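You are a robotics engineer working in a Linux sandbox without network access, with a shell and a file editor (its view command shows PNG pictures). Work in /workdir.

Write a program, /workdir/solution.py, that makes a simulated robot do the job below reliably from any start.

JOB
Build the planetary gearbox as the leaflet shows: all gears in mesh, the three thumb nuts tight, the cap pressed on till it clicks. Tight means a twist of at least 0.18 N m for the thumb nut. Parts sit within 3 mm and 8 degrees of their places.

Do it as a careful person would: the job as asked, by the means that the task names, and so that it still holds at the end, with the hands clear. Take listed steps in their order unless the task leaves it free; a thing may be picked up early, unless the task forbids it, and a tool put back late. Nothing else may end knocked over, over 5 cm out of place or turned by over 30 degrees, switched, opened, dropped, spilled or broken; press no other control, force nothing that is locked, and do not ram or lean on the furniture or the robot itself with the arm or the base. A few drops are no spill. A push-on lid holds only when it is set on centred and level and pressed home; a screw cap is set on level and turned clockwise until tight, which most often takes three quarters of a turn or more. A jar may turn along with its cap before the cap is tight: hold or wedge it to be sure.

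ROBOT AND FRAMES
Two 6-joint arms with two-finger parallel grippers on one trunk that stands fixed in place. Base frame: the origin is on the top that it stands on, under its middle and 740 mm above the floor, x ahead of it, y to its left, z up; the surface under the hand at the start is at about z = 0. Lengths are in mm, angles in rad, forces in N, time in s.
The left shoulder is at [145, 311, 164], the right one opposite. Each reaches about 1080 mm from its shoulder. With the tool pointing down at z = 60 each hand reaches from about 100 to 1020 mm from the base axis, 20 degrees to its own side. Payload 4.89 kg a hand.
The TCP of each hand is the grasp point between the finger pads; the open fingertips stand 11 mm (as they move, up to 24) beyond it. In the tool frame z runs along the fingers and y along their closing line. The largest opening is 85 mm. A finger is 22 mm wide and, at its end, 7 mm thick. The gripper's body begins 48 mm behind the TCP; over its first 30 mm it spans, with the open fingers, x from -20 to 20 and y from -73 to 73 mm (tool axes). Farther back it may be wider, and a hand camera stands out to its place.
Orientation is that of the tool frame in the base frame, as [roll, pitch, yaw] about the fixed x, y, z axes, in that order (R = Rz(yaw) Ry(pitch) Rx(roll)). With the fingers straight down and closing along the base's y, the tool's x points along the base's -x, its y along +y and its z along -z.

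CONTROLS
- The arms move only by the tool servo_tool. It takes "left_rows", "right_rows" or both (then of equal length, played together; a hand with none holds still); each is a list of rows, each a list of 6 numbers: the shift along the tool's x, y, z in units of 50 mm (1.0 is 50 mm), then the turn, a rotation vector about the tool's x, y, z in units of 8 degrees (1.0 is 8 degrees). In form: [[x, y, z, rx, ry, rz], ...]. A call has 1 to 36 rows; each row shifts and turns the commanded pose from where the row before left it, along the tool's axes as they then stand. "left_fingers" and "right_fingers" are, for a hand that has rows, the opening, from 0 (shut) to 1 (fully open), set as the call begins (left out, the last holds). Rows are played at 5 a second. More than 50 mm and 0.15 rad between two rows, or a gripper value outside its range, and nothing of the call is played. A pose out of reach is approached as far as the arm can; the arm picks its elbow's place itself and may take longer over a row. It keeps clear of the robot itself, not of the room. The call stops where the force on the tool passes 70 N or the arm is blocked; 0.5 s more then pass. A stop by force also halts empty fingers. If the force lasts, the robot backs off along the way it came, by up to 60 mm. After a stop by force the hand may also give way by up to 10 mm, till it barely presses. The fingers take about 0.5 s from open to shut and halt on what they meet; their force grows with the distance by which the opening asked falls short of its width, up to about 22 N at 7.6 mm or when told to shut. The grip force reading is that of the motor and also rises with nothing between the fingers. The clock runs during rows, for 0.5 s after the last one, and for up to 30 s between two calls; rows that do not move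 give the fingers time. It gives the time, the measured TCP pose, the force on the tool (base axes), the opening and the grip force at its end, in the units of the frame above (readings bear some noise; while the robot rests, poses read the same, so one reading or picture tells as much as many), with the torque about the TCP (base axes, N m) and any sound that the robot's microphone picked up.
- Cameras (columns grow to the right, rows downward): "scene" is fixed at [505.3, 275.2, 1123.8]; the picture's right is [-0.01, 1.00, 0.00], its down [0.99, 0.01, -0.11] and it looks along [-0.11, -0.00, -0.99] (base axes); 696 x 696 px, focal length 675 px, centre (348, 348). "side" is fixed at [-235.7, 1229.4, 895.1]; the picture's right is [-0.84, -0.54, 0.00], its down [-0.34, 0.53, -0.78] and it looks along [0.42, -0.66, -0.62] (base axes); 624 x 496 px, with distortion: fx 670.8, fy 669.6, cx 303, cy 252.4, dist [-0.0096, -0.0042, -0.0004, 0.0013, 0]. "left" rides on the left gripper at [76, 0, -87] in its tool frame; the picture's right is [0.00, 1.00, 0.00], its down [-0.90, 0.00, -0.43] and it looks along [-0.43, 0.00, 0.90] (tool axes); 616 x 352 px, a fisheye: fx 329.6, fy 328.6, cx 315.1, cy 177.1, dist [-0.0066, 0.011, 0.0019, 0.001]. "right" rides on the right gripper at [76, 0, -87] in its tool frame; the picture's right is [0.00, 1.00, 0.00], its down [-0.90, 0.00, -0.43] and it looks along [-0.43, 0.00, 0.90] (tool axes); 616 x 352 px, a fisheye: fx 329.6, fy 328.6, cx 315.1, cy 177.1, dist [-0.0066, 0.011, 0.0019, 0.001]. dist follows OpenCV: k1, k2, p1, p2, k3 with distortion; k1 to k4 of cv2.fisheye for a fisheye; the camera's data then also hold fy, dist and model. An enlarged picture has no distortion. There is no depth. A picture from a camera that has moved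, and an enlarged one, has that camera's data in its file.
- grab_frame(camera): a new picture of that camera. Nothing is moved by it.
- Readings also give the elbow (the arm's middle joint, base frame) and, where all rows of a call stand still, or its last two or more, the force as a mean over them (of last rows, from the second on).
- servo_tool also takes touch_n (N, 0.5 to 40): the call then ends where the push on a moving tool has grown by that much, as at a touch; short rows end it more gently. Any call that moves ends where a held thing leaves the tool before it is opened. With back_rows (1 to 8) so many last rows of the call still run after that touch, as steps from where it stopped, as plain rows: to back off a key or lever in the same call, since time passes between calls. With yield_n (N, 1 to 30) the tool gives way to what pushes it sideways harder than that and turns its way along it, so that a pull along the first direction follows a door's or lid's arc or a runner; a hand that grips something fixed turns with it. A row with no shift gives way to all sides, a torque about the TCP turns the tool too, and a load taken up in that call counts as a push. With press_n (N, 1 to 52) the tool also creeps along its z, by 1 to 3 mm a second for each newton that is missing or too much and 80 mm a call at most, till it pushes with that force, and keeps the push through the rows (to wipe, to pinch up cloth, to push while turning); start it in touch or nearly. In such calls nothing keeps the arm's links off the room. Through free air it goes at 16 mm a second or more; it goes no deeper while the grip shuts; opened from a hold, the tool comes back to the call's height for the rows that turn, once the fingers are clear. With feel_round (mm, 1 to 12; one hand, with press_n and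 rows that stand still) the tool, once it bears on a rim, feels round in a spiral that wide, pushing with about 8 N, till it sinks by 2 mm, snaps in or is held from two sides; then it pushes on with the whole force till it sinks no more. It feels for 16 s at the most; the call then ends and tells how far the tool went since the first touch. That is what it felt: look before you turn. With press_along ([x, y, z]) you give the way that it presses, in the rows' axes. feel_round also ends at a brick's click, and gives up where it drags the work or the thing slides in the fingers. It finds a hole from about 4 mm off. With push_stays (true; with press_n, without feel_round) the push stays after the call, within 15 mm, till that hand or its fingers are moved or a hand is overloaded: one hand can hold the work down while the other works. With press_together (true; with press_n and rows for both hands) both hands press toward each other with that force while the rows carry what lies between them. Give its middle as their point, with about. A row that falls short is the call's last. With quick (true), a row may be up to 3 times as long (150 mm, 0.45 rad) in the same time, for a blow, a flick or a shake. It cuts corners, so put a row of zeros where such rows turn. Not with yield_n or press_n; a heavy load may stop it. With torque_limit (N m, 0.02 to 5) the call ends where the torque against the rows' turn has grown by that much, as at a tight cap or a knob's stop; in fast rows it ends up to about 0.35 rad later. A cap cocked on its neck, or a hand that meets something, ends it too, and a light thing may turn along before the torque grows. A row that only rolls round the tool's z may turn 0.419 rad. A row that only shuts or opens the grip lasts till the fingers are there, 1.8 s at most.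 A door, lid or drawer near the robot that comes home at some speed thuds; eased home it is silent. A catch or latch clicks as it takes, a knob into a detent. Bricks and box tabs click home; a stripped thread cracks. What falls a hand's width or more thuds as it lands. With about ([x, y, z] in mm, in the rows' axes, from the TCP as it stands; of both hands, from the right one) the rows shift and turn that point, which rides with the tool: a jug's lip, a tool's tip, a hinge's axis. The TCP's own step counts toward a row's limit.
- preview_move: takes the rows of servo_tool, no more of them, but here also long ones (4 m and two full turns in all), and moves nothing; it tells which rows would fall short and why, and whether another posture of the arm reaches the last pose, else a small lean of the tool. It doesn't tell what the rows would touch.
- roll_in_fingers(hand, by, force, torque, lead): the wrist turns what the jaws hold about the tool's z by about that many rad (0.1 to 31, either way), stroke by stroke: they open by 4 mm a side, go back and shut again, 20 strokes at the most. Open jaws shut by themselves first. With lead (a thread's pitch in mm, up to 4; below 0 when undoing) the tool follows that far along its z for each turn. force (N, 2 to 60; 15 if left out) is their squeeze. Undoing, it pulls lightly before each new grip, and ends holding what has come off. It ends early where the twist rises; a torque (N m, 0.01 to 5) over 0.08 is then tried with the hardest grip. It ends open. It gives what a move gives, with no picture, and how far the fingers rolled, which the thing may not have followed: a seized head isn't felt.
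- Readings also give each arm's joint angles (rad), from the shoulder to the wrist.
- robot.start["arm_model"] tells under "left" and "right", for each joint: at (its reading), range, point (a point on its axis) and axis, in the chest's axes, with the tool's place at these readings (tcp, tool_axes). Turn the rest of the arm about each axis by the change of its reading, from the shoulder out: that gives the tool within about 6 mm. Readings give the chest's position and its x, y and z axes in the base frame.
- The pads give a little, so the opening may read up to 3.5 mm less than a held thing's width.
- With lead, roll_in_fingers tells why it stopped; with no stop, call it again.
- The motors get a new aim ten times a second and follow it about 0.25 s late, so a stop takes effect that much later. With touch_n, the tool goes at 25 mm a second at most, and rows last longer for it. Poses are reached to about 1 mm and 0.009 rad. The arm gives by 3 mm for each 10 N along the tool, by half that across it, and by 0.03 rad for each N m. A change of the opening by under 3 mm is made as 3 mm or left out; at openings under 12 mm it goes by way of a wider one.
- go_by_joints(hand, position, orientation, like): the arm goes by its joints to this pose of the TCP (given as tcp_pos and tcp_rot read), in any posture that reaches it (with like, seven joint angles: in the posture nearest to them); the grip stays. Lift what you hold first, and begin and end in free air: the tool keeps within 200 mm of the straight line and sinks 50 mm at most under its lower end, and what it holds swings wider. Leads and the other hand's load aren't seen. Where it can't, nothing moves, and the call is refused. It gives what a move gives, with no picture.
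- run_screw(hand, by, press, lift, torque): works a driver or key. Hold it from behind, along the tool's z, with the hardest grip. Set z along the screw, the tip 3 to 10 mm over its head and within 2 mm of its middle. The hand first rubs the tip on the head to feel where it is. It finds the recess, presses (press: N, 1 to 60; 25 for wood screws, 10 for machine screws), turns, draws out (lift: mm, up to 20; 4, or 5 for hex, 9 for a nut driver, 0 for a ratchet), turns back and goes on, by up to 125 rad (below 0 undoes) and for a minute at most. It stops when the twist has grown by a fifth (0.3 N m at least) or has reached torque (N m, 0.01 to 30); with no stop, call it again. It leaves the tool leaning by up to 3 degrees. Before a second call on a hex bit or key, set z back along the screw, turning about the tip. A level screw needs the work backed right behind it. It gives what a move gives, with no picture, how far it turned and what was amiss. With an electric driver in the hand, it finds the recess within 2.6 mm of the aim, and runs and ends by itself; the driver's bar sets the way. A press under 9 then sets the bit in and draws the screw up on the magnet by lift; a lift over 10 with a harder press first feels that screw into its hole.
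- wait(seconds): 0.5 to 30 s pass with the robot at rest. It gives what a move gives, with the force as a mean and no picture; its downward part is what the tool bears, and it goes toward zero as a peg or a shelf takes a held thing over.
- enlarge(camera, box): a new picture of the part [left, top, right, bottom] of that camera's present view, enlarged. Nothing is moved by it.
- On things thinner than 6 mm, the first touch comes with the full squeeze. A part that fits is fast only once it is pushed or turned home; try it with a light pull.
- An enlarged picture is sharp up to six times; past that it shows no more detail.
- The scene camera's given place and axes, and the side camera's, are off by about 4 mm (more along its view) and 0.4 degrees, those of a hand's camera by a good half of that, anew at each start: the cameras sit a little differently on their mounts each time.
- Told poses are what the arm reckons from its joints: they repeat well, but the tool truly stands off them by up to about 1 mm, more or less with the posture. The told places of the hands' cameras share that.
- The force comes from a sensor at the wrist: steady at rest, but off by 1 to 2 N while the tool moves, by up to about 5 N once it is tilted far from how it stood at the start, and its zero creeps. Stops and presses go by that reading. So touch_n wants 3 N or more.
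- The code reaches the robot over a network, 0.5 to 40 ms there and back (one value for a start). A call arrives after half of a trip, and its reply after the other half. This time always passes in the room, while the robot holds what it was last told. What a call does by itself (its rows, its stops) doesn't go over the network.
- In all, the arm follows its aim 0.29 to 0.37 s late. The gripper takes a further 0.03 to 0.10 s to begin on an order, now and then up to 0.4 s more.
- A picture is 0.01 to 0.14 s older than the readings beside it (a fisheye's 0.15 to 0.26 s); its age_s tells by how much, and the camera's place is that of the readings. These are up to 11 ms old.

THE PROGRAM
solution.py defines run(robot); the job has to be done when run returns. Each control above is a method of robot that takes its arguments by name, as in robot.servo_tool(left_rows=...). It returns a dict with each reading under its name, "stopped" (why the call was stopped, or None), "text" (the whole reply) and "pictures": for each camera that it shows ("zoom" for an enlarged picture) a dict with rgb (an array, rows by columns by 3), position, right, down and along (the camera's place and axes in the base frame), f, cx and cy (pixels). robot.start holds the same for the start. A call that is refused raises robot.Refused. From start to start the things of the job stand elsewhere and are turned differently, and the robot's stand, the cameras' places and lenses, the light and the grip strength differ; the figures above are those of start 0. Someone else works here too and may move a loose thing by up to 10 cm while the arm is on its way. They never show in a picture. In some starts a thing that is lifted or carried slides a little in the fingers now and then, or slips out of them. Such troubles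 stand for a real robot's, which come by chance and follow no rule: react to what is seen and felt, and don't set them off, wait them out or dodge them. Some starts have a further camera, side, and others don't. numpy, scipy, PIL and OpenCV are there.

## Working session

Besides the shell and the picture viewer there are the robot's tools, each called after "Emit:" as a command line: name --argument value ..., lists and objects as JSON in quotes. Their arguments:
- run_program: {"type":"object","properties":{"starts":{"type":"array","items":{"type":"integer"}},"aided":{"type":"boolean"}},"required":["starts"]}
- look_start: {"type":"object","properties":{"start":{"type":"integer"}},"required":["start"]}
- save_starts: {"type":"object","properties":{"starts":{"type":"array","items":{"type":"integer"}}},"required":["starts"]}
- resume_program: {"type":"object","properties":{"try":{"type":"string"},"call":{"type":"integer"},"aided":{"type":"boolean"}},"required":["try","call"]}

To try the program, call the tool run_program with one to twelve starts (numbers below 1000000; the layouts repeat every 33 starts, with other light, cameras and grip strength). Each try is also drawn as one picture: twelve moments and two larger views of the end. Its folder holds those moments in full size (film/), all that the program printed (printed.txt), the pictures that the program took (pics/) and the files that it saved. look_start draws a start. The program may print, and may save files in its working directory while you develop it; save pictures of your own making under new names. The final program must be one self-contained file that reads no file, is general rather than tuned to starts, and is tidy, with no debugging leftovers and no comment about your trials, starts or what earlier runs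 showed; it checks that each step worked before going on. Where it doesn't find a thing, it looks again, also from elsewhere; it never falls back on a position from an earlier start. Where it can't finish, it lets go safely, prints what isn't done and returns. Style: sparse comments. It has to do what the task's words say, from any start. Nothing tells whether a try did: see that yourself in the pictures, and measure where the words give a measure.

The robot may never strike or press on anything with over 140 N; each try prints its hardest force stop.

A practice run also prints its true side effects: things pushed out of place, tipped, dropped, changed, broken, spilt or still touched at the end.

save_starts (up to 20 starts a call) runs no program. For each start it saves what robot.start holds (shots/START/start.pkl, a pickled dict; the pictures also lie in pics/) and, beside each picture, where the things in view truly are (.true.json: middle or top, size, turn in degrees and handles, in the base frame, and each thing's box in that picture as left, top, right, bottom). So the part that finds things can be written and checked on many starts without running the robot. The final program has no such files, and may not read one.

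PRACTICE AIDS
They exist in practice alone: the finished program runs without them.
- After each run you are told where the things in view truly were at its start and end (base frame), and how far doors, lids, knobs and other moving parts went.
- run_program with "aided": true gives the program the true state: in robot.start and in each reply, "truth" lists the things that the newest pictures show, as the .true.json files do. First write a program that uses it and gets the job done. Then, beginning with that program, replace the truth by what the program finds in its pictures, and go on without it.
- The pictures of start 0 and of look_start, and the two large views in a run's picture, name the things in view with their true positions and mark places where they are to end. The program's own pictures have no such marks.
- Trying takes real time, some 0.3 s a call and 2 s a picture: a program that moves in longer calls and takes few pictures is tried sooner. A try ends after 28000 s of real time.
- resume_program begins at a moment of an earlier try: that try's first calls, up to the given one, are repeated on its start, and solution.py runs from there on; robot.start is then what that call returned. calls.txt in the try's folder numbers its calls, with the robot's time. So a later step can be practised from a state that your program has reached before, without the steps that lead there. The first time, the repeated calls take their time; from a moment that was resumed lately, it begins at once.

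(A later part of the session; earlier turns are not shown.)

```bash
cd /workdir && wc -l src/*.py && cat src/k_job.py
```

```text
    91 src/a_geo.py
   124 src/b_shape.py
   123 src/c_parts.py
   205 src/d_view.py
    93 src/e_reach.py
   190 src/f_arm.py
   186 src/g_bench.py
   262 src/h_cell.py
   129 src/i_gearbox.py
   227 src/j_hands.py
   312 src/k_job.py
    72 src/z_dev.py
  2014 total


# ---------------------------------------------------------------- the job

class Step(NamedTuple):
    """A part goes to a place in its host's frame, and first meets something that far above it."""
    name: str
    host: str
    at: np.ndarray
    entry: float


STEPS = [Step('bearing', 'base', 38.4 * UP, 5),
         Step('output carrier', 'base', 21.5 * UP, 25),
         Step('ring', 'base', 45.8 * UP, 62.6),
         *[Step('planet', 'output carrier', pin, 17.4) for pin in polar(29.8, PINS, 30.5)],
         Step('middle carrier', 'output carrier', 30.5 * UP, 15.1),
         Step('ring', 'base', 70 * UP, 38.4),
         *[Step('planet', 'middle carrier', pin, 17.4) for pin in polar(29.8, PINS, 23.8)],
         Step('sun', 'middle carrier', 23.8 * UP, 15.1),
         Step('lid', 'base', 94.2 * UP, 38),
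         Step('bearing', 'lid', 10 * UP, 28),
         *[Step('nut', 'base', post, 9.6) for post in polar(60, POSTS, 99)],
         Step('crank', 'sun', 36.2 * UP, 20),
         Step('cap', 'sun', 48.2 * UP, 8)]
LET_GO_ABOVE = {'bearing': 2.9, 'planet': 2, 'nut': 7.5, 'cap': 2.5}
PRESS = {'bearing': [12], 'nut': [48], 'cap': [30, 45]}
TIGHT, TOO_TIGHT = 1.0, 3.5
PITCH, LONGEST_RUN = 1 / (2 * np.pi), 13 * np.pi
TWIST_WANTED, TWIST_NEEDED = 0.26, 0.2


class Job(Hands):
    def __init__(self, robot):
        super().__init__(robot)
        self.gearbox = None

    def prepare(self):
        self.hunt(lambda: self.named('base'))
        if not self.named('base'):
            raise Trouble('the base was not found')
        for arm in self.arms:
            if not arm.calibrated:
                self.calibrate(arm)
        self.gearbox = Gearbox(self)

    def find(self, name):
        """Makes sure that all parts of this name are known, and gives the loose ones that are to be taken first."""
        for camera in self.cameras:
            if name in self.missing():
                self.scan(camera)
        if name in self.last_seen:
            centre, last = self.gearbox.pose[:3, 3], self.last_seen[name]
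            for point in [centre] * (flat_gap(last, centre) < 150) + [last] * (flat_gap(last, centre) > 40):
                self.rummage(name, point)
        self.hunt(lambda: name not in self.missing())
        if name in self.missing():
            raise Hopeless(f'one {name} was not found')
        loose = self.named(name, False)
        return [thing for thing in loose if flat_gap(thing.middle, self.gearbox.pose[:3, 3]) < 90] or loose

    def fetch(self, step):
        """Takes a part for the step so that it can be fitted, and gives the arm that holds it."""
        grip, (seats, unlike) = GRIPS[step.name][0], self.gearbox.seats(step)
        for limit in (TIGHT, TIGHT, TOO_TIGHT, TOO_TIGHT):
            loose, tools, choices = self.find(step.name), grip.tools(), []
            fitting = {arm: (self.effort(arm, seats[:, None] @ tools + 4 * RAISE, grip.width + 6.5, None)
                             + unlike[:, None]).min(0) for arm in self.arms}
            fitter = min(self.arms, key=lambda arm: fitting[arm].min())
            for arm, thing in itertools.product(self.arms, loose):
                cost = self.effort(arm, thing.pose @ tools, grip.width + 13, thing) + fitting[arm]
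                choices.append((cost.min() - fitting[fitter].min(), arm, thing, tools[cost.argmin()]))
            cost, arm, thing, tool = min(choices, key=lambda choice: choice[0])
            log('fetch', step.name, arm.name, thing.place, 'cost', cost, 'unavoidable', fitting[fitter].min(), 'tilt', tilt_of(thing.pose) / DEG)  # dev
            if cost < limit:
                self.pick(arm, thing, grip, tool)
                return arm
            self.bring_out(thing, fitter)
        raise Trouble(f'the {step.name} will not stand upright')

    def easiest_grip(self, thing, grip, tools, extra=0.0):
        """Which arm takes the thing most easily, and with which of the tool poses, as (effort, arm, grip, pose)."""
        cost = np.array([self.effort(arm, thing.pose @ tools, grip.width + 13, thing) for arm in self.arms]) + extra
        which, best = np.unravel_index(cost.argmin(), cost.shape)
        return cost.min(), self.arms[which], grip, tools[best]

    def bring_out(self, thing, fitter):
        """Takes a part from where or how it cannot be taken for fitting, and stands it on a free spot."""
        slants = [(lean, 0) for lean in range(-48, 49, 16)] + [(-16, 4), (0, 4), (0, -4), (16, -4)]
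        choices = [(TOO_TIGHT, None, None, None)]
        for grip in GRIPS[thing.name]:
            ways = [(tool, abs(aside) / 50) for lean, aside in slants for tool in grip.tools(lean * DEG, aside)]
            if tilt_of(thing.pose) > 30 * DEG:
                for lean, aside in itertools.product(range(-150, 151, 15), (-7.5, -4, 0, 4, 7.5)):
                    tools = grip.across(lean * DEG, aside)
                    clear = box_gap(tools, hand_boxes(grip.width + 3), as_balls(thing.shape.cloud)) > 0
                    ways += [(tool, abs(aside) / 50) for tool in tools[clear]]
            ways = [(tool, extra + setting_down(thing, tool, grip.width)[1]) for tool, extra in ways
                    if (thing.pose @ tool)[2, 2] < -0.4 and abs((thing.pose @ tool)[2, 1]) < 0.45]
            if ways:
                choices.append(self.easiest_grip(thing, grip, *map(np.array, zip(*ways))))
        cost, arm, grip, tool = min(choices, key=lambda choice: choice[0])
        if arm is None:
            self.lose(thing)
            raise Trouble(f'the {thing.name} cannot be taken where it lies')
        log('bring out', thing.name, arm.name, cost, 'tilt', tilt_of(thing.pose) / DEG, np.linalg.norm(lean_of(tool)) / DEG, apply(tool, 24 * UP))  # dev
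        self.pick(arm, thing, grip, tool)
        self.put_down(arm, fitter)

    def aim(self, arm, step):
        """Brings the load over its seat, and gives the tool's pose with the load seated."""
        seats, unlike = self.gearbox.seats(step)
        tools = seats @ inverse(arm.hold)
        best = (self.effort(arm, tools + 4 * RAISE, arm.gripped + 6.5, arm.load) + unlike).argmin()
        top = max(part.cloud[:, 2].max() for part in self.gearbox.parts)
        self.approach(arm, tools[best], max(step.entry + 40, top + 16 - seats[best][2, 3]))
        if step.name == 'crank':
            arm.move(shifted(arm.goal, 26 * arm.goal[:3, 1]), 9, rest=2)
        sabotage(self, arm, step)  # dev
        self.check_hold(arm)
        seats, _ = self.gearbox.seats(step, self.gearbox.measure(arm, self.gearbox.last(step.host)))
        target = min(seats @ inverse(arm.hold), key=lambda T: np.linalg.norm((T - tools[best])[:3, :3]))
        if flat_gap(target[:3, 3], tools[best][:3, 3]) > 15:
            raise Trouble(f'the place of the {step.name} has moved')
        return target

    def lower(self, arm, target, entry, force=9):
        """Feels the load down to the target, and rocks it where it catches; tells whether it got there."""
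        axis = apply(target @ arm.hold, 0 * UP)
        twist = min(6 * DEG, 1.4 / arm.load.shape.radius) * bool(arm.load.shape.fold)
        arm.play(straight(arm.goal, at_height(target, arm.goal[2, 3] - 3), 5, even)
                 + straight(at_height(target, arm.goal[2, 3] - 3), shifted(target, UP * (entry + 5)), 12, even))
        for reach in (0, 0.8, 1.2, 1.8):
            if arm.width < arm.gripped - 5:
                break
            if reach:
                here = at_height(target, arm.goal[2, 3])
                arm.press([shifted(turned_about(here, axis, UP * twist * np.sin(1.5 * a)), polar(reach, a))
                           for a in np.arange(1, 17) * np.pi / 4] + [here], 4)
            arm.move(shifted(target, -0.8 * UP), 2, touch_n=force)
            log('  lower', reach, 'left', arm.pose[:3, 3] - target[:3, 3])  # dev
            if arm.pose[2, 3] - target[2, 3] < 1 + 0.6 * reach:
                return True
        return False

    def inspect(self, arm, thing, step):
        """Looks at a part that has been let go of, and gives how far it stands above its seat."""
        view = self.gearbox.locate(arm)
        if thing.size < 50:
            view = arm.look(thing.middle, thing.size + 14)
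        place = self.gearbox.place_of(step)
        guesses = [at_height(thing.pose, place[2] + z) for z in np.arange(0, step.entry + 4, 5)]
        T, score = match(thing.shape, view.past(self.things, thing), guesses, 6)
        level, level_score = fit(thing.shape, view, upright(place, yaw_of(T)), (2, 2, 0, 0, 0, bool(thing.shape.fold)))
        log('inspect', keep('inspect', view, kind=thing.name, pose=T), thing.name, score, T[:3, 3] - place, tilt_of(T) / DEG, 'level', level_score, level[:3, 3] - place)  # dev
        if score < 0.38:
            self.lose(thing)
            raise Trouble(f'the {thing.name} is not where it was put')
        thing.pose = level if level_score > score - 0.04 and flat_gap(level[:3, 3], place) < 1 else T
        return self.gearbox.misfit(thing, step)

    def push(self, arm, thing, step, force):
        """Pushes the part home with the fingertips; on a nut they turn as well."""
        opening = {'nut': 17, 'bearing': 15 * (step.host == 'lid')}.get(step.name, 0)
        top = self.gearbox.place_of(step) + UP * thing.shape.height
        target = downward(top + UP * tip_length(opening), yaw_of(arm.goal))
        arm.move(shifted(target, UP * 25), opening=opening, rest=3)
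        arm.move(shifted(target, UP * 8), 5, touch_n=6)
        arm.move(shifted(target, -UP * 4), 1.5, touch_n=5)
        arm.move(shifted(arm.goal, -UP * 0.6 * GIVE * force), 1.5)
        arm.press([arm.goal] * 6, force)
        log('  pushed', arm.pose[:3, 3] - target[:3, 3], arm.sounds)  # dev
        thing.pushed = True
        thing.fast = self.tighten(arm, force) > TWIST_NEEDED if step.name == 'nut' else 'snap' in arm.sounds
        for rise in (5, 45):
            arm.move(frame(target[:3, 3] + UP * rise, arm.goal[:3, :3]), 9, rest=2)

    def stroke_range(self, arm):
        """How far the wrist can turn back and on."""
        ends = []
        for way in (-1, 1):
            angles = way * np.radians(np.arange(0, 360, 10))
            strain = self.strain(arm, [arm.pose @ upright(yaw=a) for a in angles], hand_boxes(34), 5)
            ends.append(angles[np.logical_and.accumulate(strain < max(strain[0], 0.2) + 0.2)][-1])
        return ends

    def run_down(self, arm):
        """Turns the held nut stroke by stroke until the twist rises; the light grip slips before the base turns."""
        start, (back, on) = arm.goal, self.stroke_range(arm)
        log('range', back / DEG, on / DEG)  # dev
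        angle, turned, seated = 0.0, 0.0, False

        def turning(a, b, deeper=0.0):
            shares = np.r_[0, even(int(abs(b - a) / 0.4) + 1)]
            return [arm.goal] + [start @ upright(UP * (deeper + PITCH * (turned + t * max(b - a, 0))), a + t * (b - a))
                                 for t in shares]
        while not seated and turned < LONGEST_RUN and on > back:
            seated = not arm.play(turning(angle, on, 0.6), arm.gripped - 3, torque_limit=0.075)
            stroke = (yaw_of(start) - yaw_of(arm.goal) - angle + 0.3) % (2 * np.pi) - 0.3
            log('  stroke end' if seated else '  stroke', turned + stroke, arm.torque, arm.force, arm.width)  # dev
            end, turned, angle = angle + stroke, turned + stroke, max(back, on - 3.2) if seated else back
            arm.play(turning(end, angle), arm.gripped + 8.5)
        log('  seat', *nut_state(self, arm))  # dev

    def tighten(self, arm, force):
        """Turns the nut by pressing on its top, which outdoes the grip and holds the base still; gives the twist."""
        twists, centred = [0.0] * 5, arm.pose
        for _ in range(min(int(self.stroke_range(arm)[1] / 0.18), 15)):
            unstrained = shifted(arm.goal, (GIVE / 2 * arm.force + 0.7 * (centred - arm.pose)[:3, 3]) * [1, 1, 0])
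            if arm.press([unstrained, unstrained @ upright(yaw=0.18)], force):
                twists.append(arm.torque[2])
            log('  twist', arm.torque, arm.force, arm.width)  # dev
            if np.mean(twists[-5:]) > TWIST_WANTED:
                break
        log('  tight', np.round(twists[5:], 2), *nut_state(self, arm))  # dev
        return np.mean(twists[-5:])

    def insert(self, step):
        """Sets a part on its seat; gives the arm that hovers over it, and the part."""
        arm = next((arm for arm in self.arms if arm.load), None) or self.fetch(step)
        thing, target = arm.load, self.aim(arm, step)
        arm.sounds, short = '', LET_GO_ABOVE.get(step.name, 0)
        if not self.lower(arm, shifted(target, UP * short), step.entry - short):
            raise Trouble(f'the {step.name} did not go in')
        if step.name == 'nut':
            arm.move(target, 1, touch_n=4)
            log('  nut on', arm.pose[:3, 3] - target[:3, 3])  # dev
            self.run_down(arm, THREAD)
        self.let_go(arm, 50)
        return arm, thing

    def resume(self, step):
        """Goes on with a part that already stands at its seat, if there is one."""
        for thing in [] if any(arm.load for arm in self.arms) else self.find(step.name):
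            misfit = self.gearbox.misfit(thing, step)
            if step.name == 'nut' and misfit < 7.5 and not (thing.fast and misfit < SEATED):
                grip = GRIPS['nut'][0]
                _, arm, _, tool = self.easiest_grip(thing, grip, grip.tools())
                self.grasp(arm, thing, grip, tool)
                self.run_down(arm, misfit)
                self.let_go(arm, 50)
                return arm, thing
            if misfit < SEATED + 2 * (step.name in PRESS and not thing.pushed):
                return self.hover(thing.place, thing.middle[2] + 100), thing
        return None

    def fit_part(self, step):
        if self.gearbox.lost:
            self.recover(unload=True)
            self.gearbox.locate(self.hover(self.gearbox.pose[:3, 3], HIGH))
        arm, thing = self.resume(step) or self.insert(step)
        misfit = self.inspect(arm, thing, step)
        for force in PRESS.get(step.name, []):
            if not thing.fast and misfit < (SEATED if step.name == 'nut' else 6):
                self.push(arm, thing, step, force)
                misfit = self.inspect(arm, thing, step)
        if misfit > SEATED or (step.name in ('nut', 'cap') and not thing.fast):
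            raise Trouble(f'the {step.name} is not seated')
        self.gearbox.add(thing, step)

    def recover(self, unload):
        """Lifts the hands clear, and notes a lost load or puts a doubtful one down."""
        for arm in self.arms:
            if arm.goal[2, 3] < 190:
                arm.move(at_height(arm.goal, min(arm.goal[2, 3] + 90, 200)), 9, rest=2)
            if arm.lost_load():
                self.lose(arm.load)
                arm.load = None
                self.scan(self.hover(arm.pose[:3, 3], 330))
            if arm.load and unload:
                self.put_down(arm, arm)

    def attempt(self, task, *arguments):
        """Does the task, and begins it again after each trouble for as long as that makes sense."""
        mishaps, trouble, self.leeway, self.refused = 0, None, 0.0, []
        while mishaps < 12:
            try:
                if trouble and (not isinstance(trouble, NoWay) or mishaps % 1 == 0):
                    self.recover(isinstance(trouble, (BadHold, NoWay)) or int(mishaps) % 3 == 2)
                return task(*arguments)
            except (Trouble, self.robot.Refused) as error:
                log('TROUBLE', error)  # dev
                trouble = error
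                mishaps += 0.25 if isinstance(trouble, NoWay) else 1
                self.leeway = min(self.leeway + 0.04 * isinstance(trouble, NoWay), 0.6)
        raise Hopeless(trouble)

    def retire(self):
        self.recover(unload=True)
        for arm in self.arms:
            if arm.goal[2, 3] < 250:
                self.travel(arm, at_height(arm.goal, 260))


def run(robot):
    if robot.start['clock'] > 5 and 'probe' in globals(): return probe(robot)  # dev
    robot = Counted(robot)  # dev
    job, steps = Job(robot), list(STEPS)
    del steps[:restore(job)]  # dev
    try:
        job.attempt(job.survey)
        job.attempt(job.prepare)
        while steps:
            checkpoint(job, len(STEPS) - len(steps))  # dev
            job.attempt(job.fit_part, steps[0])
            steps.pop(0)
    except Hopeless as reason:
        print(f'Stopped because {reason}. Not fitted:', ', '.join(step.name for step in steps))
    try:
        job.attempt(job.retire)
    except Hopeless as reason:
        print(f'The hands are not clear because {reason}.')
```

```bash
cd /workdir && cat src/j_hands.py
```

```text
# ---------------------------------------------------------------- handling the parts

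class Grip(NamedTuple):
    """Fingertips at a height of the part, on a width, for each (x, y, side of the hand camera) in spots."""
    height: float
    width: float
    spots: np.ndarray

    def tools(self, lean=0.0, aside=0.0):
        """The tool's poses in the part's frame."""
        slant = frame((aside, 0, 0), turn([0, lean, 0])) @ frame((11 * np.sin(lean), 0, 0))
        raised = 11 * abs(np.sin(lean)) * (1 - abs(np.sin(lean)))
        return np.array([downward((x, y, self.height + raised), yaw) @ slant @ frame(-UP * tip_length(self.width))
                         for x, y, yaw in self.spots])

    def across(self, lean, aside):
        """Poses at any slant, for a part that has fallen over."""
        slant = frame(R=turn([0, lean, 0])) @ frame((aside, 0, 3 - tip_length(self.width)))
        return np.array([downward((x, y, self.height + 3), yaw) @ slant for x, y, yaw in self.spots])


def all_round(step=15, first=0.0, x=0.0):
    return np.array([(x, 0, yaw) for yaw in np.radians(np.arange(first, 360, step))])


ON_WALL = np.array([(*polar(48.5, angle)[:2], angle + side * np.pi / 2) for side in (-1, 1)
                    for angle in np.add.outer(POSTS, np.radians([30, 40, 60, 80, 90])).ravel()])

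# The first grip is the one for fitting; any may serve to move the part on the bench.
GRIPS = {'bearing': [Grip(2.8, 28, all_round()), Grip(1.2, 28, all_round())],
         'output carrier': [Grip(33, 12, all_round(60, 30))],
         'middle carrier': [Grip(26.3, 12, all_round(60, 30))],
         'ring': [Grip(8.8, 12.95, ON_WALL)],
         'planet': [Grip(11.3, 16, all_round()), Grip(1.5, 34.4, all_round(30))],
         'sun': [Grip(22, 11.6, all_round(30))],
         'lid': [Grip(6.8, 38, all_round())],
         'nut': [Grip(8, 24.4, all_round(45, 22.5))],
         'crank': [Grip(3, 22, all_round(180)), Grip(12, 14, all_round(x=36))],
         'cap': [Grip(2.5, 18, all_round())]}
FREE_HEIGHT = 75
RAISE = np.outer([0, 0, 1, 0], [0, 0, 0, 1])


def setting_down(thing, tool, width):
    """The pose in which a part that the tool holds so is let go of, as upright and low as can be, and its cost."""
    lean = lean_of(tool)
    slant = np.linalg.norm(lean)
    tilt = slant - 45 * DEG if slant > 53 * DEG else 0.0
    T = frame(R=turn(-unit(lean) * tilt))
    T = shifted(T, -UP * apply(T, thing.shape.points)[:, 2].min() * bool(tilt))
    fall = max(0.0, 1 - apply(T @ tool, corners_of(hand_boxes(width + 7)))[:, 2].min())
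    return shifted(T, UP * fall), 0.6 * (slant - tilt) ** 2 + tilt + fall / 30


class Hands(Cell):
    """Picks parts up and puts them down."""

    def __init__(self, robot):
        super().__init__(robot)
        self.refused = []

    def effort(self, arm, poses, opening, thing):
        """What it takes to come down to each tool pose; about 1 where it gets too tight."""
        unlike, which = np.unique(np.round(poses, 3).reshape(-1, 4, 4) + 0.0, axis=0, return_inverse=True)
        total = np.maximum(*(self.strain(arm, unlike + z * RAISE, hand_boxes(opening), 5, thing) for z in (0, 90)))
        total += (np.hypot(*(unlike[:, :2, 3] - arm.foot[:2]).T) / 1400) ** 2 + (4 * unlike[:, 2, 1]) ** 2
        for pose in [pose for name, pose in self.refused if name == arm.name]:
            apart = np.linalg.norm((unlike - pose) * [60, 60, 60, 1], axis=(1, 2))
            total += 0.5 * squeeze(apart, 120) + squeeze(apart, 5)
        return total[which].reshape(np.shape(poses)[:-2])

    def approach(self, arm, pose, by, opening=None):
        """Goes to that far above the pose, and makes sure that the arm can come down to it."""
        above = shifted(pose, UP * by)
        try:
            self.travel(arm, above, [pose], opening)
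            if not arm.can_follow(straight(above, shifted(pose, -3 * UP), 15, even)):
                raise NoWay(f'the {arm.name} arm cannot work there')
        except Trouble:
            if not arm.lost_load():
                self.refused = [*self.refused[-15:], (arm.name, pose)]
            raise

    def hover(self, point, height, unlike=()):
        """Brings an open hand over the point to look at it, from none of the sides given; gives its arm."""
        yaws = np.arange(12) * 30 * DEG
        poses = np.array([downward((*point[:2], height), yaw) for yaw in yaws])
        cost = np.array([self.effort(arm, poses, 85, None) + np.linalg.norm(poses - arm.goal, axis=(1, 2)) / 2000
                         + sum(squeeze(abs(wrap(yaws - yaw)), 2.5) for yaw in unlike) for arm in self.arms])
        which, best = np.unravel_index(cost.argmin(), cost.shape)
        self.approach(self.arms[which], poses[best], 0, 85)
        return self.arms[which]

    def rummage(self, name, point):
        """Looks from three sides for a part near the point that may lie on other things."""
        sides = []
        top = max([thing.cloud[:, 2].max() for thing in self.things if thing.name != 'base'
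                   and flat_gap(thing.place, point) < thing.size + 60] + [45])
        while len(sides) < 3 and name in self.missing():
            arm = self.hover(point, 300 + top, sides)
            sides.append(yaw_of(arm.goal))
            self.scan(arm)
            if name not in self.missing():
                break
            view = arm.look(np.r_[point[:2], 0.6 * top], 85 + SHAPES[name].size)
            score, pose = recognise_anyhow(name, view, np.r_[point[:2], 0.6 * top], 90, self.things)
            log('rummage', keep('rummage', view, kind=name, pose=pose, point=np.r_[point[:2], 0.6 * top], things=[(t.name, t.pose) for t in self.things]), name, score, pose[:3, 3], tilt_of(pose) / DEG)  # dev
            if score > least_score(name):
                self.things.append(Thing(name, pose))

    def locate(self, arm, thing, span):
        """Measures the pose of a loose thing; forgets the thing if it is not there."""
        view = arm.look(thing.middle, thing.size + span).past(self.things, thing)
        shape, spin = thing.shape, 4 * bool(thing.shape.fold)
        T, score = match(shape, view, [thing.pose], span)
        if score < 0.6:
            _, again = recognise(thing.name, view, thing.middle, span + 10, may_lie=True)
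            T, score = max((T, score), match(shape, view, [again], 4), key=lambda result: result[1])
        middle = view.on_plane(view.project(apply(T, UP * shape.height / 2)), shape.height / 2)
        flat, flat_score = fit(shape, view, upright(middle * [1, 1, 0], yaw_of(T)), (2, 2, 0.4, 0, 0, spin))
        log('locate', keep('locate', view, kind=thing.name, pose=flat), thing.name, score, flat_score, 'moved', flat[:3, 3] - thing.place, 'free z', T[2, 3], 'tilt', tilt_of(T) / DEG, flat[:3, 3], yaw_of(flat) / DEG)  # dev
        if max(score, flat_score) < least_score(thing.name):
            self.lose(thing)
            raise Trouble(f'the {thing.name} is not where it was seen')
        lies_flat = flat_score > score - 0.04 or (abs(T[2, 3]) < 2.5 and tilt_of(T) < 2 * DEG)
        thing.pose = flat if lies_flat else T

    def grasp(self, arm, thing, grip, tool):
        """Shuts the fingers on the thing, with the tool at this pose in its frame."""
        top = thing.cloud[:, 2].max()
        tips = apply(thing.pose @ tool, UP * tip_length(grip.width))[2]
        self.approach(arm, thing.pose @ tool, max(FREE_HEIGHT, top + 30) - tips, grip.width + 13)
        self.scan(arm)
        if thing not in self.things:
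            raise Trouble(f'the {thing.name} has been moved')
        for span, by in ((22, top + 10 - tips), (9, 0)):
            before = thing.pose @ tool
            self.locate(arm, thing, span)
            turns = [upright(yaw=a) for a in np.linspace(0, 2 * np.pi, thing.shape.fold or 72, endpoint=False)]
            thing.pose = min(thing.pose @ turns, key=lambda T: np.linalg.norm((T @ tool - before)[:3, :3]))
            if np.linalg.norm((thing.pose @ tool - before) * [40, 40, 40, 1]) > 15:
                raise Trouble(f'the {thing.name} has been moved')
            target = shifted(thing.pose @ tool, UP * by)
            over = at_height(target, arm.goal[2, 3] - 2)
            arm.play(straight(arm.goal, over, 5, even) + straight(over, target, 4, even), rest=2, touch_n=6)
            if arm.stopped and arm.pose[2, 3] - target[2, 3] + by > 2.5:
                raise Trouble(f'the fingers met something at the {thing.name}')
        arm.unloaded = arm.force[2]
        arm.play([arm.goal], 0, rest=3)
        if not -3.8 < arm.width - grip.width < 1.5:
            arm.play([arm.goal], max(grip.width, arm.width) + 13, rest=2)
            raise Trouble(f'the fingers missed the {thing.name}')
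        hold = inverse(arm.pose) @ thing.pose
        hold[1, 3] = inverse(tool)[1, 3]
        arm.load, arm.hold, arm.gripped = thing, hold, grip.width

    def pick(self, arm, thing, grip, tool):
        self.grasp(arm, thing, grip, tool)
        low, free, high = (shifted(arm.goal, UP * by) for by in (0, 14, FREE_HEIGHT))
        if not arm.play(straight(low, free, 5, even) + straight(free, high, 16), rest=2):
            raise Trouble(f'the {thing.name} could not be lifted: {arm.stopped}')
        if arm.unloaded - arm.force[2] > 4:
            arm.move(low, 4)
            self.let_go(arm, FREE_HEIGHT)
            raise Trouble(f'the {thing.name} is stuck on something')
        self.check_hold(arm)

    def check_hold(self, arm):
        """Measures how the load sits in the fingers."""
        thing = arm.load
        view = arm.look(thing.middle, thing.size + 7)
        shape, prior, axes = thing.shape, view.tool @ arm.hold, view.tool[:3, :3]
        pivot, spin = apply(inverse(arm.hold), UP * 20), bool(shape.fold)
        T, score = fit(shape, view, prior, (0.8, 0.4, 0.3, 0.3, 0.7, 3 * spin), axes, pivot=pivot)
        guesses = [turned_about(shifted(prior, axes[:, 2] * z), apply(prior, pivot), axes[:, 1] * lean * DEG) @ turned
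                   for z in (0, 4) for lean in (-12, -6, 0, 6, 12) for turned in nearby_turns(shape, 0.12)]
        slid, better = fit(shape, view, search(shape, view, guesses, 6, coloured=False)[0][1],
                           (5, 0.5, 5, 1, 8, 6 * spin), axes, prior=prior, pivot=pivot)
        log('hold', keep('hold', view, kind=thing.name, pose=T, prior=prior, width=arm.width), thing.name, score, better, *[np.r_[(apply(X, pivot) - apply(prior, pivot)) @ axes, rotvec(X @ inverse(prior)) @ axes / DEG] for X in (T, slid)])  # dev
        if max(score, better) < 0.3 or arm.width < arm.gripped - 3.8:
            raise BadHold(f'the {thing.name} does not sit in the fingers as it did')
        thing.pose = slid if better > score + 0.05 else T
        arm.hold = inverse(view.tool) @ thing.pose

    def let_go(self, arm, rise):
        thing = arm.load
        thing.pose, arm.load = arm.pose @ arm.hold, None
        arm.play([arm.goal], arm.gripped + 6.5, rest=3)
        clear = shifted(arm.goal, UP * min(rise, 24))
        arm.play(straight(arm.goal, clear, 6, even) + straight(clear, shifted(arm.goal, UP * rise)), rest=2)

    def free_spots(self, thing, arms):
        """Places on the bench with room for the thing, which these arms reach with ease."""
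        spots = np.mgrid[150:600:25, -550:551:25, 0:1].reshape(3, -1).T.astype(float)
        cost = 2 * squeeze(self.clutter.gap(spots + 20 * UP) - thing.size, 160)
        for other in self.things:
            if other is not thing:
                size = BOARD.radius if other.fitted else other.size
                cost += 2 * squeeze(np.hypot(*(spots - other.middle).T[:2]) - size - thing.size, 40)
        for arm in arms:
            poses = [downward(spot + 25 * UP, heading(spot - arm.foot) - arm.side * np.pi / 2) for spot in spots]
            cost += self.strain(arm, poses, hand_boxes(30), 5, thing)
            cost += squeeze(np.linalg.norm(spots - arm.foot, axis=1) - 240, 120)
        cost += np.linalg.norm(spots - thing.place, axis=1) / 4000
        best = np.argsort(cost)[:24:2]
        return spots[best], cost[best]

    def put_down(self, arm, fitter):
        """Sets the load on a free spot of the bench, where the fitter can take it."""
        thing, grip = arm.load, GRIPS[arm.load.name][0]
        released, _ = setting_down(thing, inverse(arm.hold), arm.gripped)
        spots, cost = self.free_spots(thing, {arm, fitter})
        poses = np.array([[upright(spot, yaw) for yaw in np.arange(12) * 30 * DEG] for spot in spots])
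        tools = poses @ released @ inverse(arm.hold)
        cost = cost[:, None] + self.effort(arm, tools, arm.gripped + 7, thing)
        cost += self.effort(fitter, poses[:, :, None] @ grip.tools(), grip.width + 13, thing).min(2)
        target = tools[np.unravel_index(cost.argmin(), cost.shape)]
        log('put down', thing.name, cost.min(), target[:3, 3])  # dev
        self.approach(arm, target, FREE_HEIGHT)
        arm.move(shifted(target, UP * 12), 5, touch_n=6)
        arm.move(shifted(target, -UP * 0.8), 1.5, touch_n=4)
        self.let_go(arm, FREE_HEIGHT)
        if released[2, 3] > 1:
            self.lose(thing)
            self.scan(self.hover(thing.middle, 330))
```

```bash
cd /workdir && cat src/a_geo.py src/b_shape.py src/c_parts.py
```

```text
"""Builds the two-stage planetary gearbox. Lengths are in mm, angles in rad."""
import contextlib
import functools
import itertools
from typing import NamedTuple

import cv2
import numpy as np
from scipy import ndimage
from scipy.optimize import least_squares
from scipy.spatial.transform import Rotation

cv2.setNumThreads(1)
DEG = np.pi / 180
UP = np.array([0.0, 0.0, 1.0])


# ---------------------------------------------------------------- frames

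def unit(v):
    v = np.asarray(v, float)
    return v / (np.linalg.norm(v, axis=-1, keepdims=True) + 1e-12)


def wrap(angle, period=2 * np.pi):
    return (angle + period / 2) % period - period / 2


def polar(r, angle, z=0.0):
    return np.stack(np.broadcast_arrays(r * np.cos(angle), r * np.sin(angle), z), -1).astype(float)


def turn(rotvec):
    return cv2.Rodrigues(np.asarray(rotvec, float))[0]


def rotvec(R):
    return Rotation.from_matrix(R[:3, :3]).as_rotvec()


def frame(p=(0, 0, 0), R=np.eye(3)):
    T = np.eye(4)
    T[:3, :3], T[:3, 3] = R, p
    return T


def upright(p=(0, 0, 0), yaw=0.0):
    return frame(p, turn(UP * yaw))


def downward(p=(0, 0, 0), yaw=0.0):
    """Tool pose with the fingers straight down and the hand camera on the side of yaw."""
    return frame(p, turn(UP * yaw) @ np.diag([1.0, -1.0, -1.0]))


def inverse(T):
    return frame(-T[:3, :3].T @ T[:3, 3], T[:3, :3].T)


def apply(T, P):
    return np.asarray(P, float) @ T[:3, :3].T + T[:3, 3]


def shifted(T, by):
    return frame(T[:3, 3] + by, T[:3, :3])


def at_height(T, z):
    return shifted(T, UP * (z - T[2, 3]))


def turned_about(T, point, vec):
    R = turn(vec)
    return frame(point + R @ (T[:3, 3] - point), R @ T[:3, :3])


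def yaw_of(T):
    return np.arctan2(T[1, 0], T[0, 0])


def tilt_of(T):
    return np.arccos(np.clip(T[2, 2], -1, 1))


def heading(v):
    return np.arctan2(v[1], v[0])


def flat_gap(a, b):
    return float(np.hypot(a[0] - b[0], a[1] - b[1]))


# ---------------------------------------------------------------- shapes of the parts

class Shape:
    """Edges of a part, with height maps of its top and underside to tell which edges are hidden."""
    CELL = 0.2

    def __init__(self, radius, height, fold, spacing):
        self.radius, self.height, self.fold, self.spacing = radius, height, fold, spacing
        self.size, self.half = np.hypot(radius, height / 3), int(radius / self.CELL) + 4
        n = 2 * self.half + 1
        self.top, self.under = np.full((n, n), -99, 'f4'), np.full((n, n), 999, 'f4')
        self.points, self.tangents, self.walls, self.marks = np.zeros((0, 3)), np.zeros((0, 3)), [], []

    def grid(self):
        axis = (np.arange(2 * self.half + 1, dtype='f4') - self.half) * self.CELL
        return np.meshgrid(axis, axis, indexing='ij', sparse=True)

    def solid(self, inside, low, high):
        self.top = np.where(inside, np.maximum(self.top, high), self.top).astype('f4')
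        self.under = np.where(inside, np.minimum(self.under, low), self.under).astype('f4')

    def edge(self, points, tangents):
        self.points = np.vstack([self.points, points])
        self.tangents = np.vstack([self.tangents, np.broadcast_to(tangents, np.shape(points))])

    def between(self, a, b):
        a, b = np.asarray(a, float), np.asarray(b, float)
        n = max(1, round(np.linalg.norm(b - a) / self.spacing))
        return a + (np.arange(n)[:, None] + 0.5) / n * (b - a)

    def line(self, a, b):
        self.edge(self.between(a, b), unit(np.subtract(b, a)))

    def circle(self, r, z, at=(0, 0, 0)):
        n = 6 * max(2, round(r / self.spacing))
        angles = np.arange(n) * 2 * np.pi / n
        self.edge(polar(r, angles, z) + at, polar(1, angles + np.pi / 2))

    def mark(self, colour, r, z, at=(0, 0, 0)):
        self.marks.append((colour, polar(r, np.arange(24) * 15 * DEG, z) + at))
        return self

    def lathe(self, profile, at=(0, 0, 0)):
        """Body of revolution; the profile (r, z) runs from the outer foot up and inward."""
        x, y = self.grid()
        r = np.hypot(x - at[0], y - at[1])
        radii, heights = np.array(profile, float)[::-1].T
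        self.solid((r >= radii[0]) & (r <= radii[-1]), heights.min(),
                   np.interp(r, radii + 1e-6 * np.arange(len(radii)), heights))
        for radius, z in profile:
            if radius > 0:
                self.circle(radius, z, at)
        for (r0, z0), (r1, z1) in zip(profile, profile[1:]):
            if r0 == r1 and z1 > z0:
                self.walls.append((np.asarray(at, float), r0, z0, z1))

    def prism(self, corners, low, high):
        corners = np.asarray(corners)[:, :2]
        mask = np.zeros(self.top.shape, 'u1')
        cv2.fillPoly(mask, [np.round((corners[:, ::-1] / self.CELL + self.half) * 16).astype('i4')], 1, shift=4)
        self.solid(mask > 0, low, high)
        for z in (low, high):
            for a, b in zip(corners, np.roll(corners, -1, 0)):
                self.line([*a, z], [*b, z])

    def teeth(self, count, phase, flank, low, high, roof):
        """Teeth with roof-shaped ends; the flank lists (radius, half width) from the inside out."""
        x, y = self.grid()
        r, off = np.hypot(x, y), wrap(np.arctan2(y, x) - phase, 2 * np.pi / count)
        along, across = r * np.cos(off), abs(r * np.sin(off))
        radii, widths = np.array(flank).T
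        width = np.interp(along, radii, widths, left=-1, right=-1)
        drop = roof * across / np.maximum(width, 0.1)
        self.solid(across <= width, low + drop, high - drop)
        for k in range(count):
            T = upright(yaw=phase + k * 2 * np.pi / count)
            self.line(*apply(T, [(radii[0], 0, high), (radii[-1], 0, high)]))
            for side, z in itertools.product((-1, 1), (low + roof, high - roof)):
                for (r0, w0), (r1, w1) in zip(flank, flank[1:]):
                    self.line(*apply(T, [(r0, side * w0, z), (r1, side * w1, z)]))

    def inside(self, P, slack=0.0):
        i, j = (np.clip(np.rint(P[..., k] / self.CELL).astype(int) + self.half, 0, 2 * self.half) for k in (0, 1))
        return (P[..., 2] < self.top[i, j] - slack) & (P[..., 2] > self.under[i, j] + slack)

    def finish(self):
        side = np.cross(self.tangents, UP) * 0.45
        real = ~(self.inside(self.points + side, -0.05) & self.inside(self.points - side, -0.05))
        self.points, self.tangents = self.points[real], self.tangents[real]
        return self

    def hides(self, P, eye):
        rays, bound = unit(eye - P), np.hypot(self.radius, self.height / 2)
        to_middle = UP * self.height / 2 - P
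        nearest = (to_middle * rays).sum(1)
        near = (np.linalg.norm(to_middle - nearest[:, None] * rays, axis=1) < bound) & (nearest > -bound)
        hidden = np.zeros(len(P), bool)
        if near.any():
            starts, rays = (P + rays * (nearest - bound).clip(0)[:, None])[near].astype('f4'), rays[near].astype('f4')
            reach = min(2 * bound, ((self.height - starts[:, 2]) / rays[:, 2].clip(0.01)).max())
            steps = np.r_[0.8:6:0.6, 6:max(reach, 0) + 7:1.5].astype('f4')
            hidden[near] = self.inside(starts[:, None] + rays[:, None] * steps[:, None], 0.15).any(1)
        return hidden

    def cloud(self):
        return self.points[np.unique(np.round(self.points / 4), axis=0, return_index=True)[1]]

    def edges(self, eye):
        """Points and tangents of the edges that are seen from eye, in the part's own frame."""
        points, tangents = [self.points], [self.tangents]
        for at, r, low, high in self.walls:
            gap = flat_gap(eye, at)
            if gap > r + 0.15 * abs(eye[2]):
                for side in (-1, 1):
                    foot = at + polar(r, heading(eye - at) + side * np.arccos(r / gap))
                    points.append(self.between(foot + UP * low, foot + UP * high))
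                    tangents.append(np.broadcast_to(UP, points[-1].shape))
        points, tangents = np.vstack(points), np.vstack(tangents)
        side = unit(np.cross(tangents, eye - points)) * 0.3
        seen = ~(self.hides(points + side, eye) & self.hides(points - side, eye))
        return points[seen], tangents[seen]



POSTS = np.radians([90, 210, 330])
PINS = np.radians([30, 150, 270])
FLANK = [(11.8, 1.88), (14, 2.04), (15.5, 1.62), (17.2, 0.76)]


def base_shape():
    s = Shape(70, 109, 3, 2.5)
    s.lathe([(55, 35.5), (55, 45.8), (48, 45.8), (48, 43.4), (15.15, 43.4), (14.15, 42.4), (14.15, 38.4), (7.95, 38.4)])
    for at in polar(60, POSTS):
        s.lathe([(8.9, 10), (8.9, 45.8), (2.9, 45.8), (2.9, 107.3), (2, 108.4), (0, 108.4)], at)
    return s.finish().mark('dull', 51.5, 45.8)


def board_shape():
    s = Shape(107, 12, 4, 4)
    s.prism(polar(106, np.radians([45, 135, 225, 315])), 0, 12)
    return s.finish()


def bearing_shape():
    s = Shape(14, 8, 0, 1.5)
    s.lathe([(13.86, 0.55), (13.86, 7.8), (6.05, 7.8)])
    s.finish()
    s.circle(11.7, 8)
    s.circle(8.2, 8)
    return s.mark('red', 10, 8)


def carrier_shape(plate, geared):
    s = Shape(38, plate + 21.2, 3, 2)
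    top = plate + 5
    s.lathe([(16, plate), (16, top), (6, top), (6, top + 13.65), (4.6, top + 15.1), (0, top + 15.1)])
    for angle in PINS:
        s.prism(apply(upright(yaw=angle), [(5, -8, 0), (30, -8, 0), (30, 8, 0), (5, 8, 0)]), plate, top)
        s.lathe([(8, plate), (8, top), (4, top), (4, top + 14.8), (2.82, top + 16.2), (0, top + 16.2)],
                polar(30, angle))
    if geared:
        s.teeth(12, 0, FLANK, 0, 10, 2.1)
        s.lathe([(11.5, 0), (11.5, plate), (0, plate)])
    else:
        s.lathe([(6, 1.45), (6, plate), (0, plate)])
        s.circle(4.6, 0)
    return s.finish().mark('green' if geared else 'red', 12, top)


def ring_shape():
    s = Shape(69, 23.6, 3, 3)
    s.lathe([(55, 0), (55, 23.6), (48, 23.6)])
    for at in polar(60, POSTS):
        s.lathe([(8.45, 0), (8.45, 23.6), (3.3, 23.6)], at)
    s.teeth(36, 0, [(42.8, 0.65), (48, 3.3)], 3.5, 17.5, 2.8)
    return s.finish().mark('blue', 51.5, 23.6)


def planet_shape():
    s = Shape(17.5, 18, 12, 1.5)
    s.teeth(12, 0, FLANK, 0, 10, 2.1)
    s.lathe([(11.9, 0), (11.9, 9.5), (8, 9.5), (8, 17.5), (7.57, 18), (4.26, 18)])
    return s.finish().mark('yellow', 9.5, 9.5)


def sun_shape():
    s = Shape(17.5, 56, 6, 1.5)
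    s.teeth(12, 0, FLANK, 0, 10, 2.1)
    s.lathe([(11.3, 0), (11.3, 17), (5.8, 17), (5.8, 36.2), (0, 36.2)])
    hexagon = polar(5.6, np.arange(6) * 60 * DEG)
    s.prism(hexagon, 36.2, 47.2)
    s.lathe([(3.63, 47.2), (3.63, 55), (2.6, 56), (0, 56)])
    s.finish()
    for corner in hexagon:
        s.line(corner + 37 * UP, corner + 47 * UP)
    return s.mark('orange', 8.5, 17)


def lid_shape():
    s = Shape(69, 15, 3, 2.5)
    s.lathe([(55, 0), (55, 5), (19, 5), (19, 15), (15.1, 15), (14.15, 14), (14.15, 10), (7.4, 10)])
    for at in polar(60, POSTS):
        s.lathe([(8.85, 0), (8.85, 5), (3.4, 5)], at)
    return s.finish().mark('dull', 17, 15)


def nut_shape():
    s = Shape(13.1, 17, 8, 1.2)
    angles = np.arange(64) * np.pi / 32
    s.prism(polar(12.25 + 0.8 * np.cos(8 * angles), angles), 7, 17)
    s.lathe([(7.2, 0), (7.2, 7), (0, 7)])
    s.finish()
    s.circle(4.5, 17)
    s.circle(3.3, 17)
    return s.mark('grey', 8.5, 17)


def crank_shape():
    s = Shape(44, 32, 1, 1.5)
    s.lathe([(11, 0), (11, 12), (0, 12)])
    s.prism([(8, -6.9), (42.6, -6.9), (42.6, 6.9), (8, 6.9)], 0, 6.6)
    s.lathe([(7, 6.6), (7, 29.7), (5, 32), (0, 32)], (36, 0, 0))
    s.finish()
    for a, b in itertools.pairwise(polar(5.95, np.arange(7) * 60 * DEG, 12)):
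        s.line(a, b)
    return s.mark('grey', 8.5, 12).mark('red', 3, 30, (36, 0, 0))


def cap_shape():
    s = Shape(9, 12, 0, 1.2)
    s.lathe([(9, 0), (9, 10), (7, 12), (0, 12)])
    return s.finish().mark('white', 4.5, 12)


def holder_shape():
    s = Shape(19.5, 31, 0, 2)
    s.lathe([(19.5, 0), (19.5, 31), (7, 31)])
    return s.finish().mark('dull', 13, 31)


SHAPES = {'base': base_shape(), 'bearing': bearing_shape(), 'output carrier': carrier_shape(25.5, False),
          'middle carrier': carrier_shape(18.8, True), 'ring': ring_shape(), 'planet': planet_shape(),
          'sun': sun_shape(), 'lid': lid_shape(), 'nut': nut_shape(), 'crank': crank_shape(), 'cap': cap_shape(),
          'holder': holder_shape()}
BOARD = board_shape()
```

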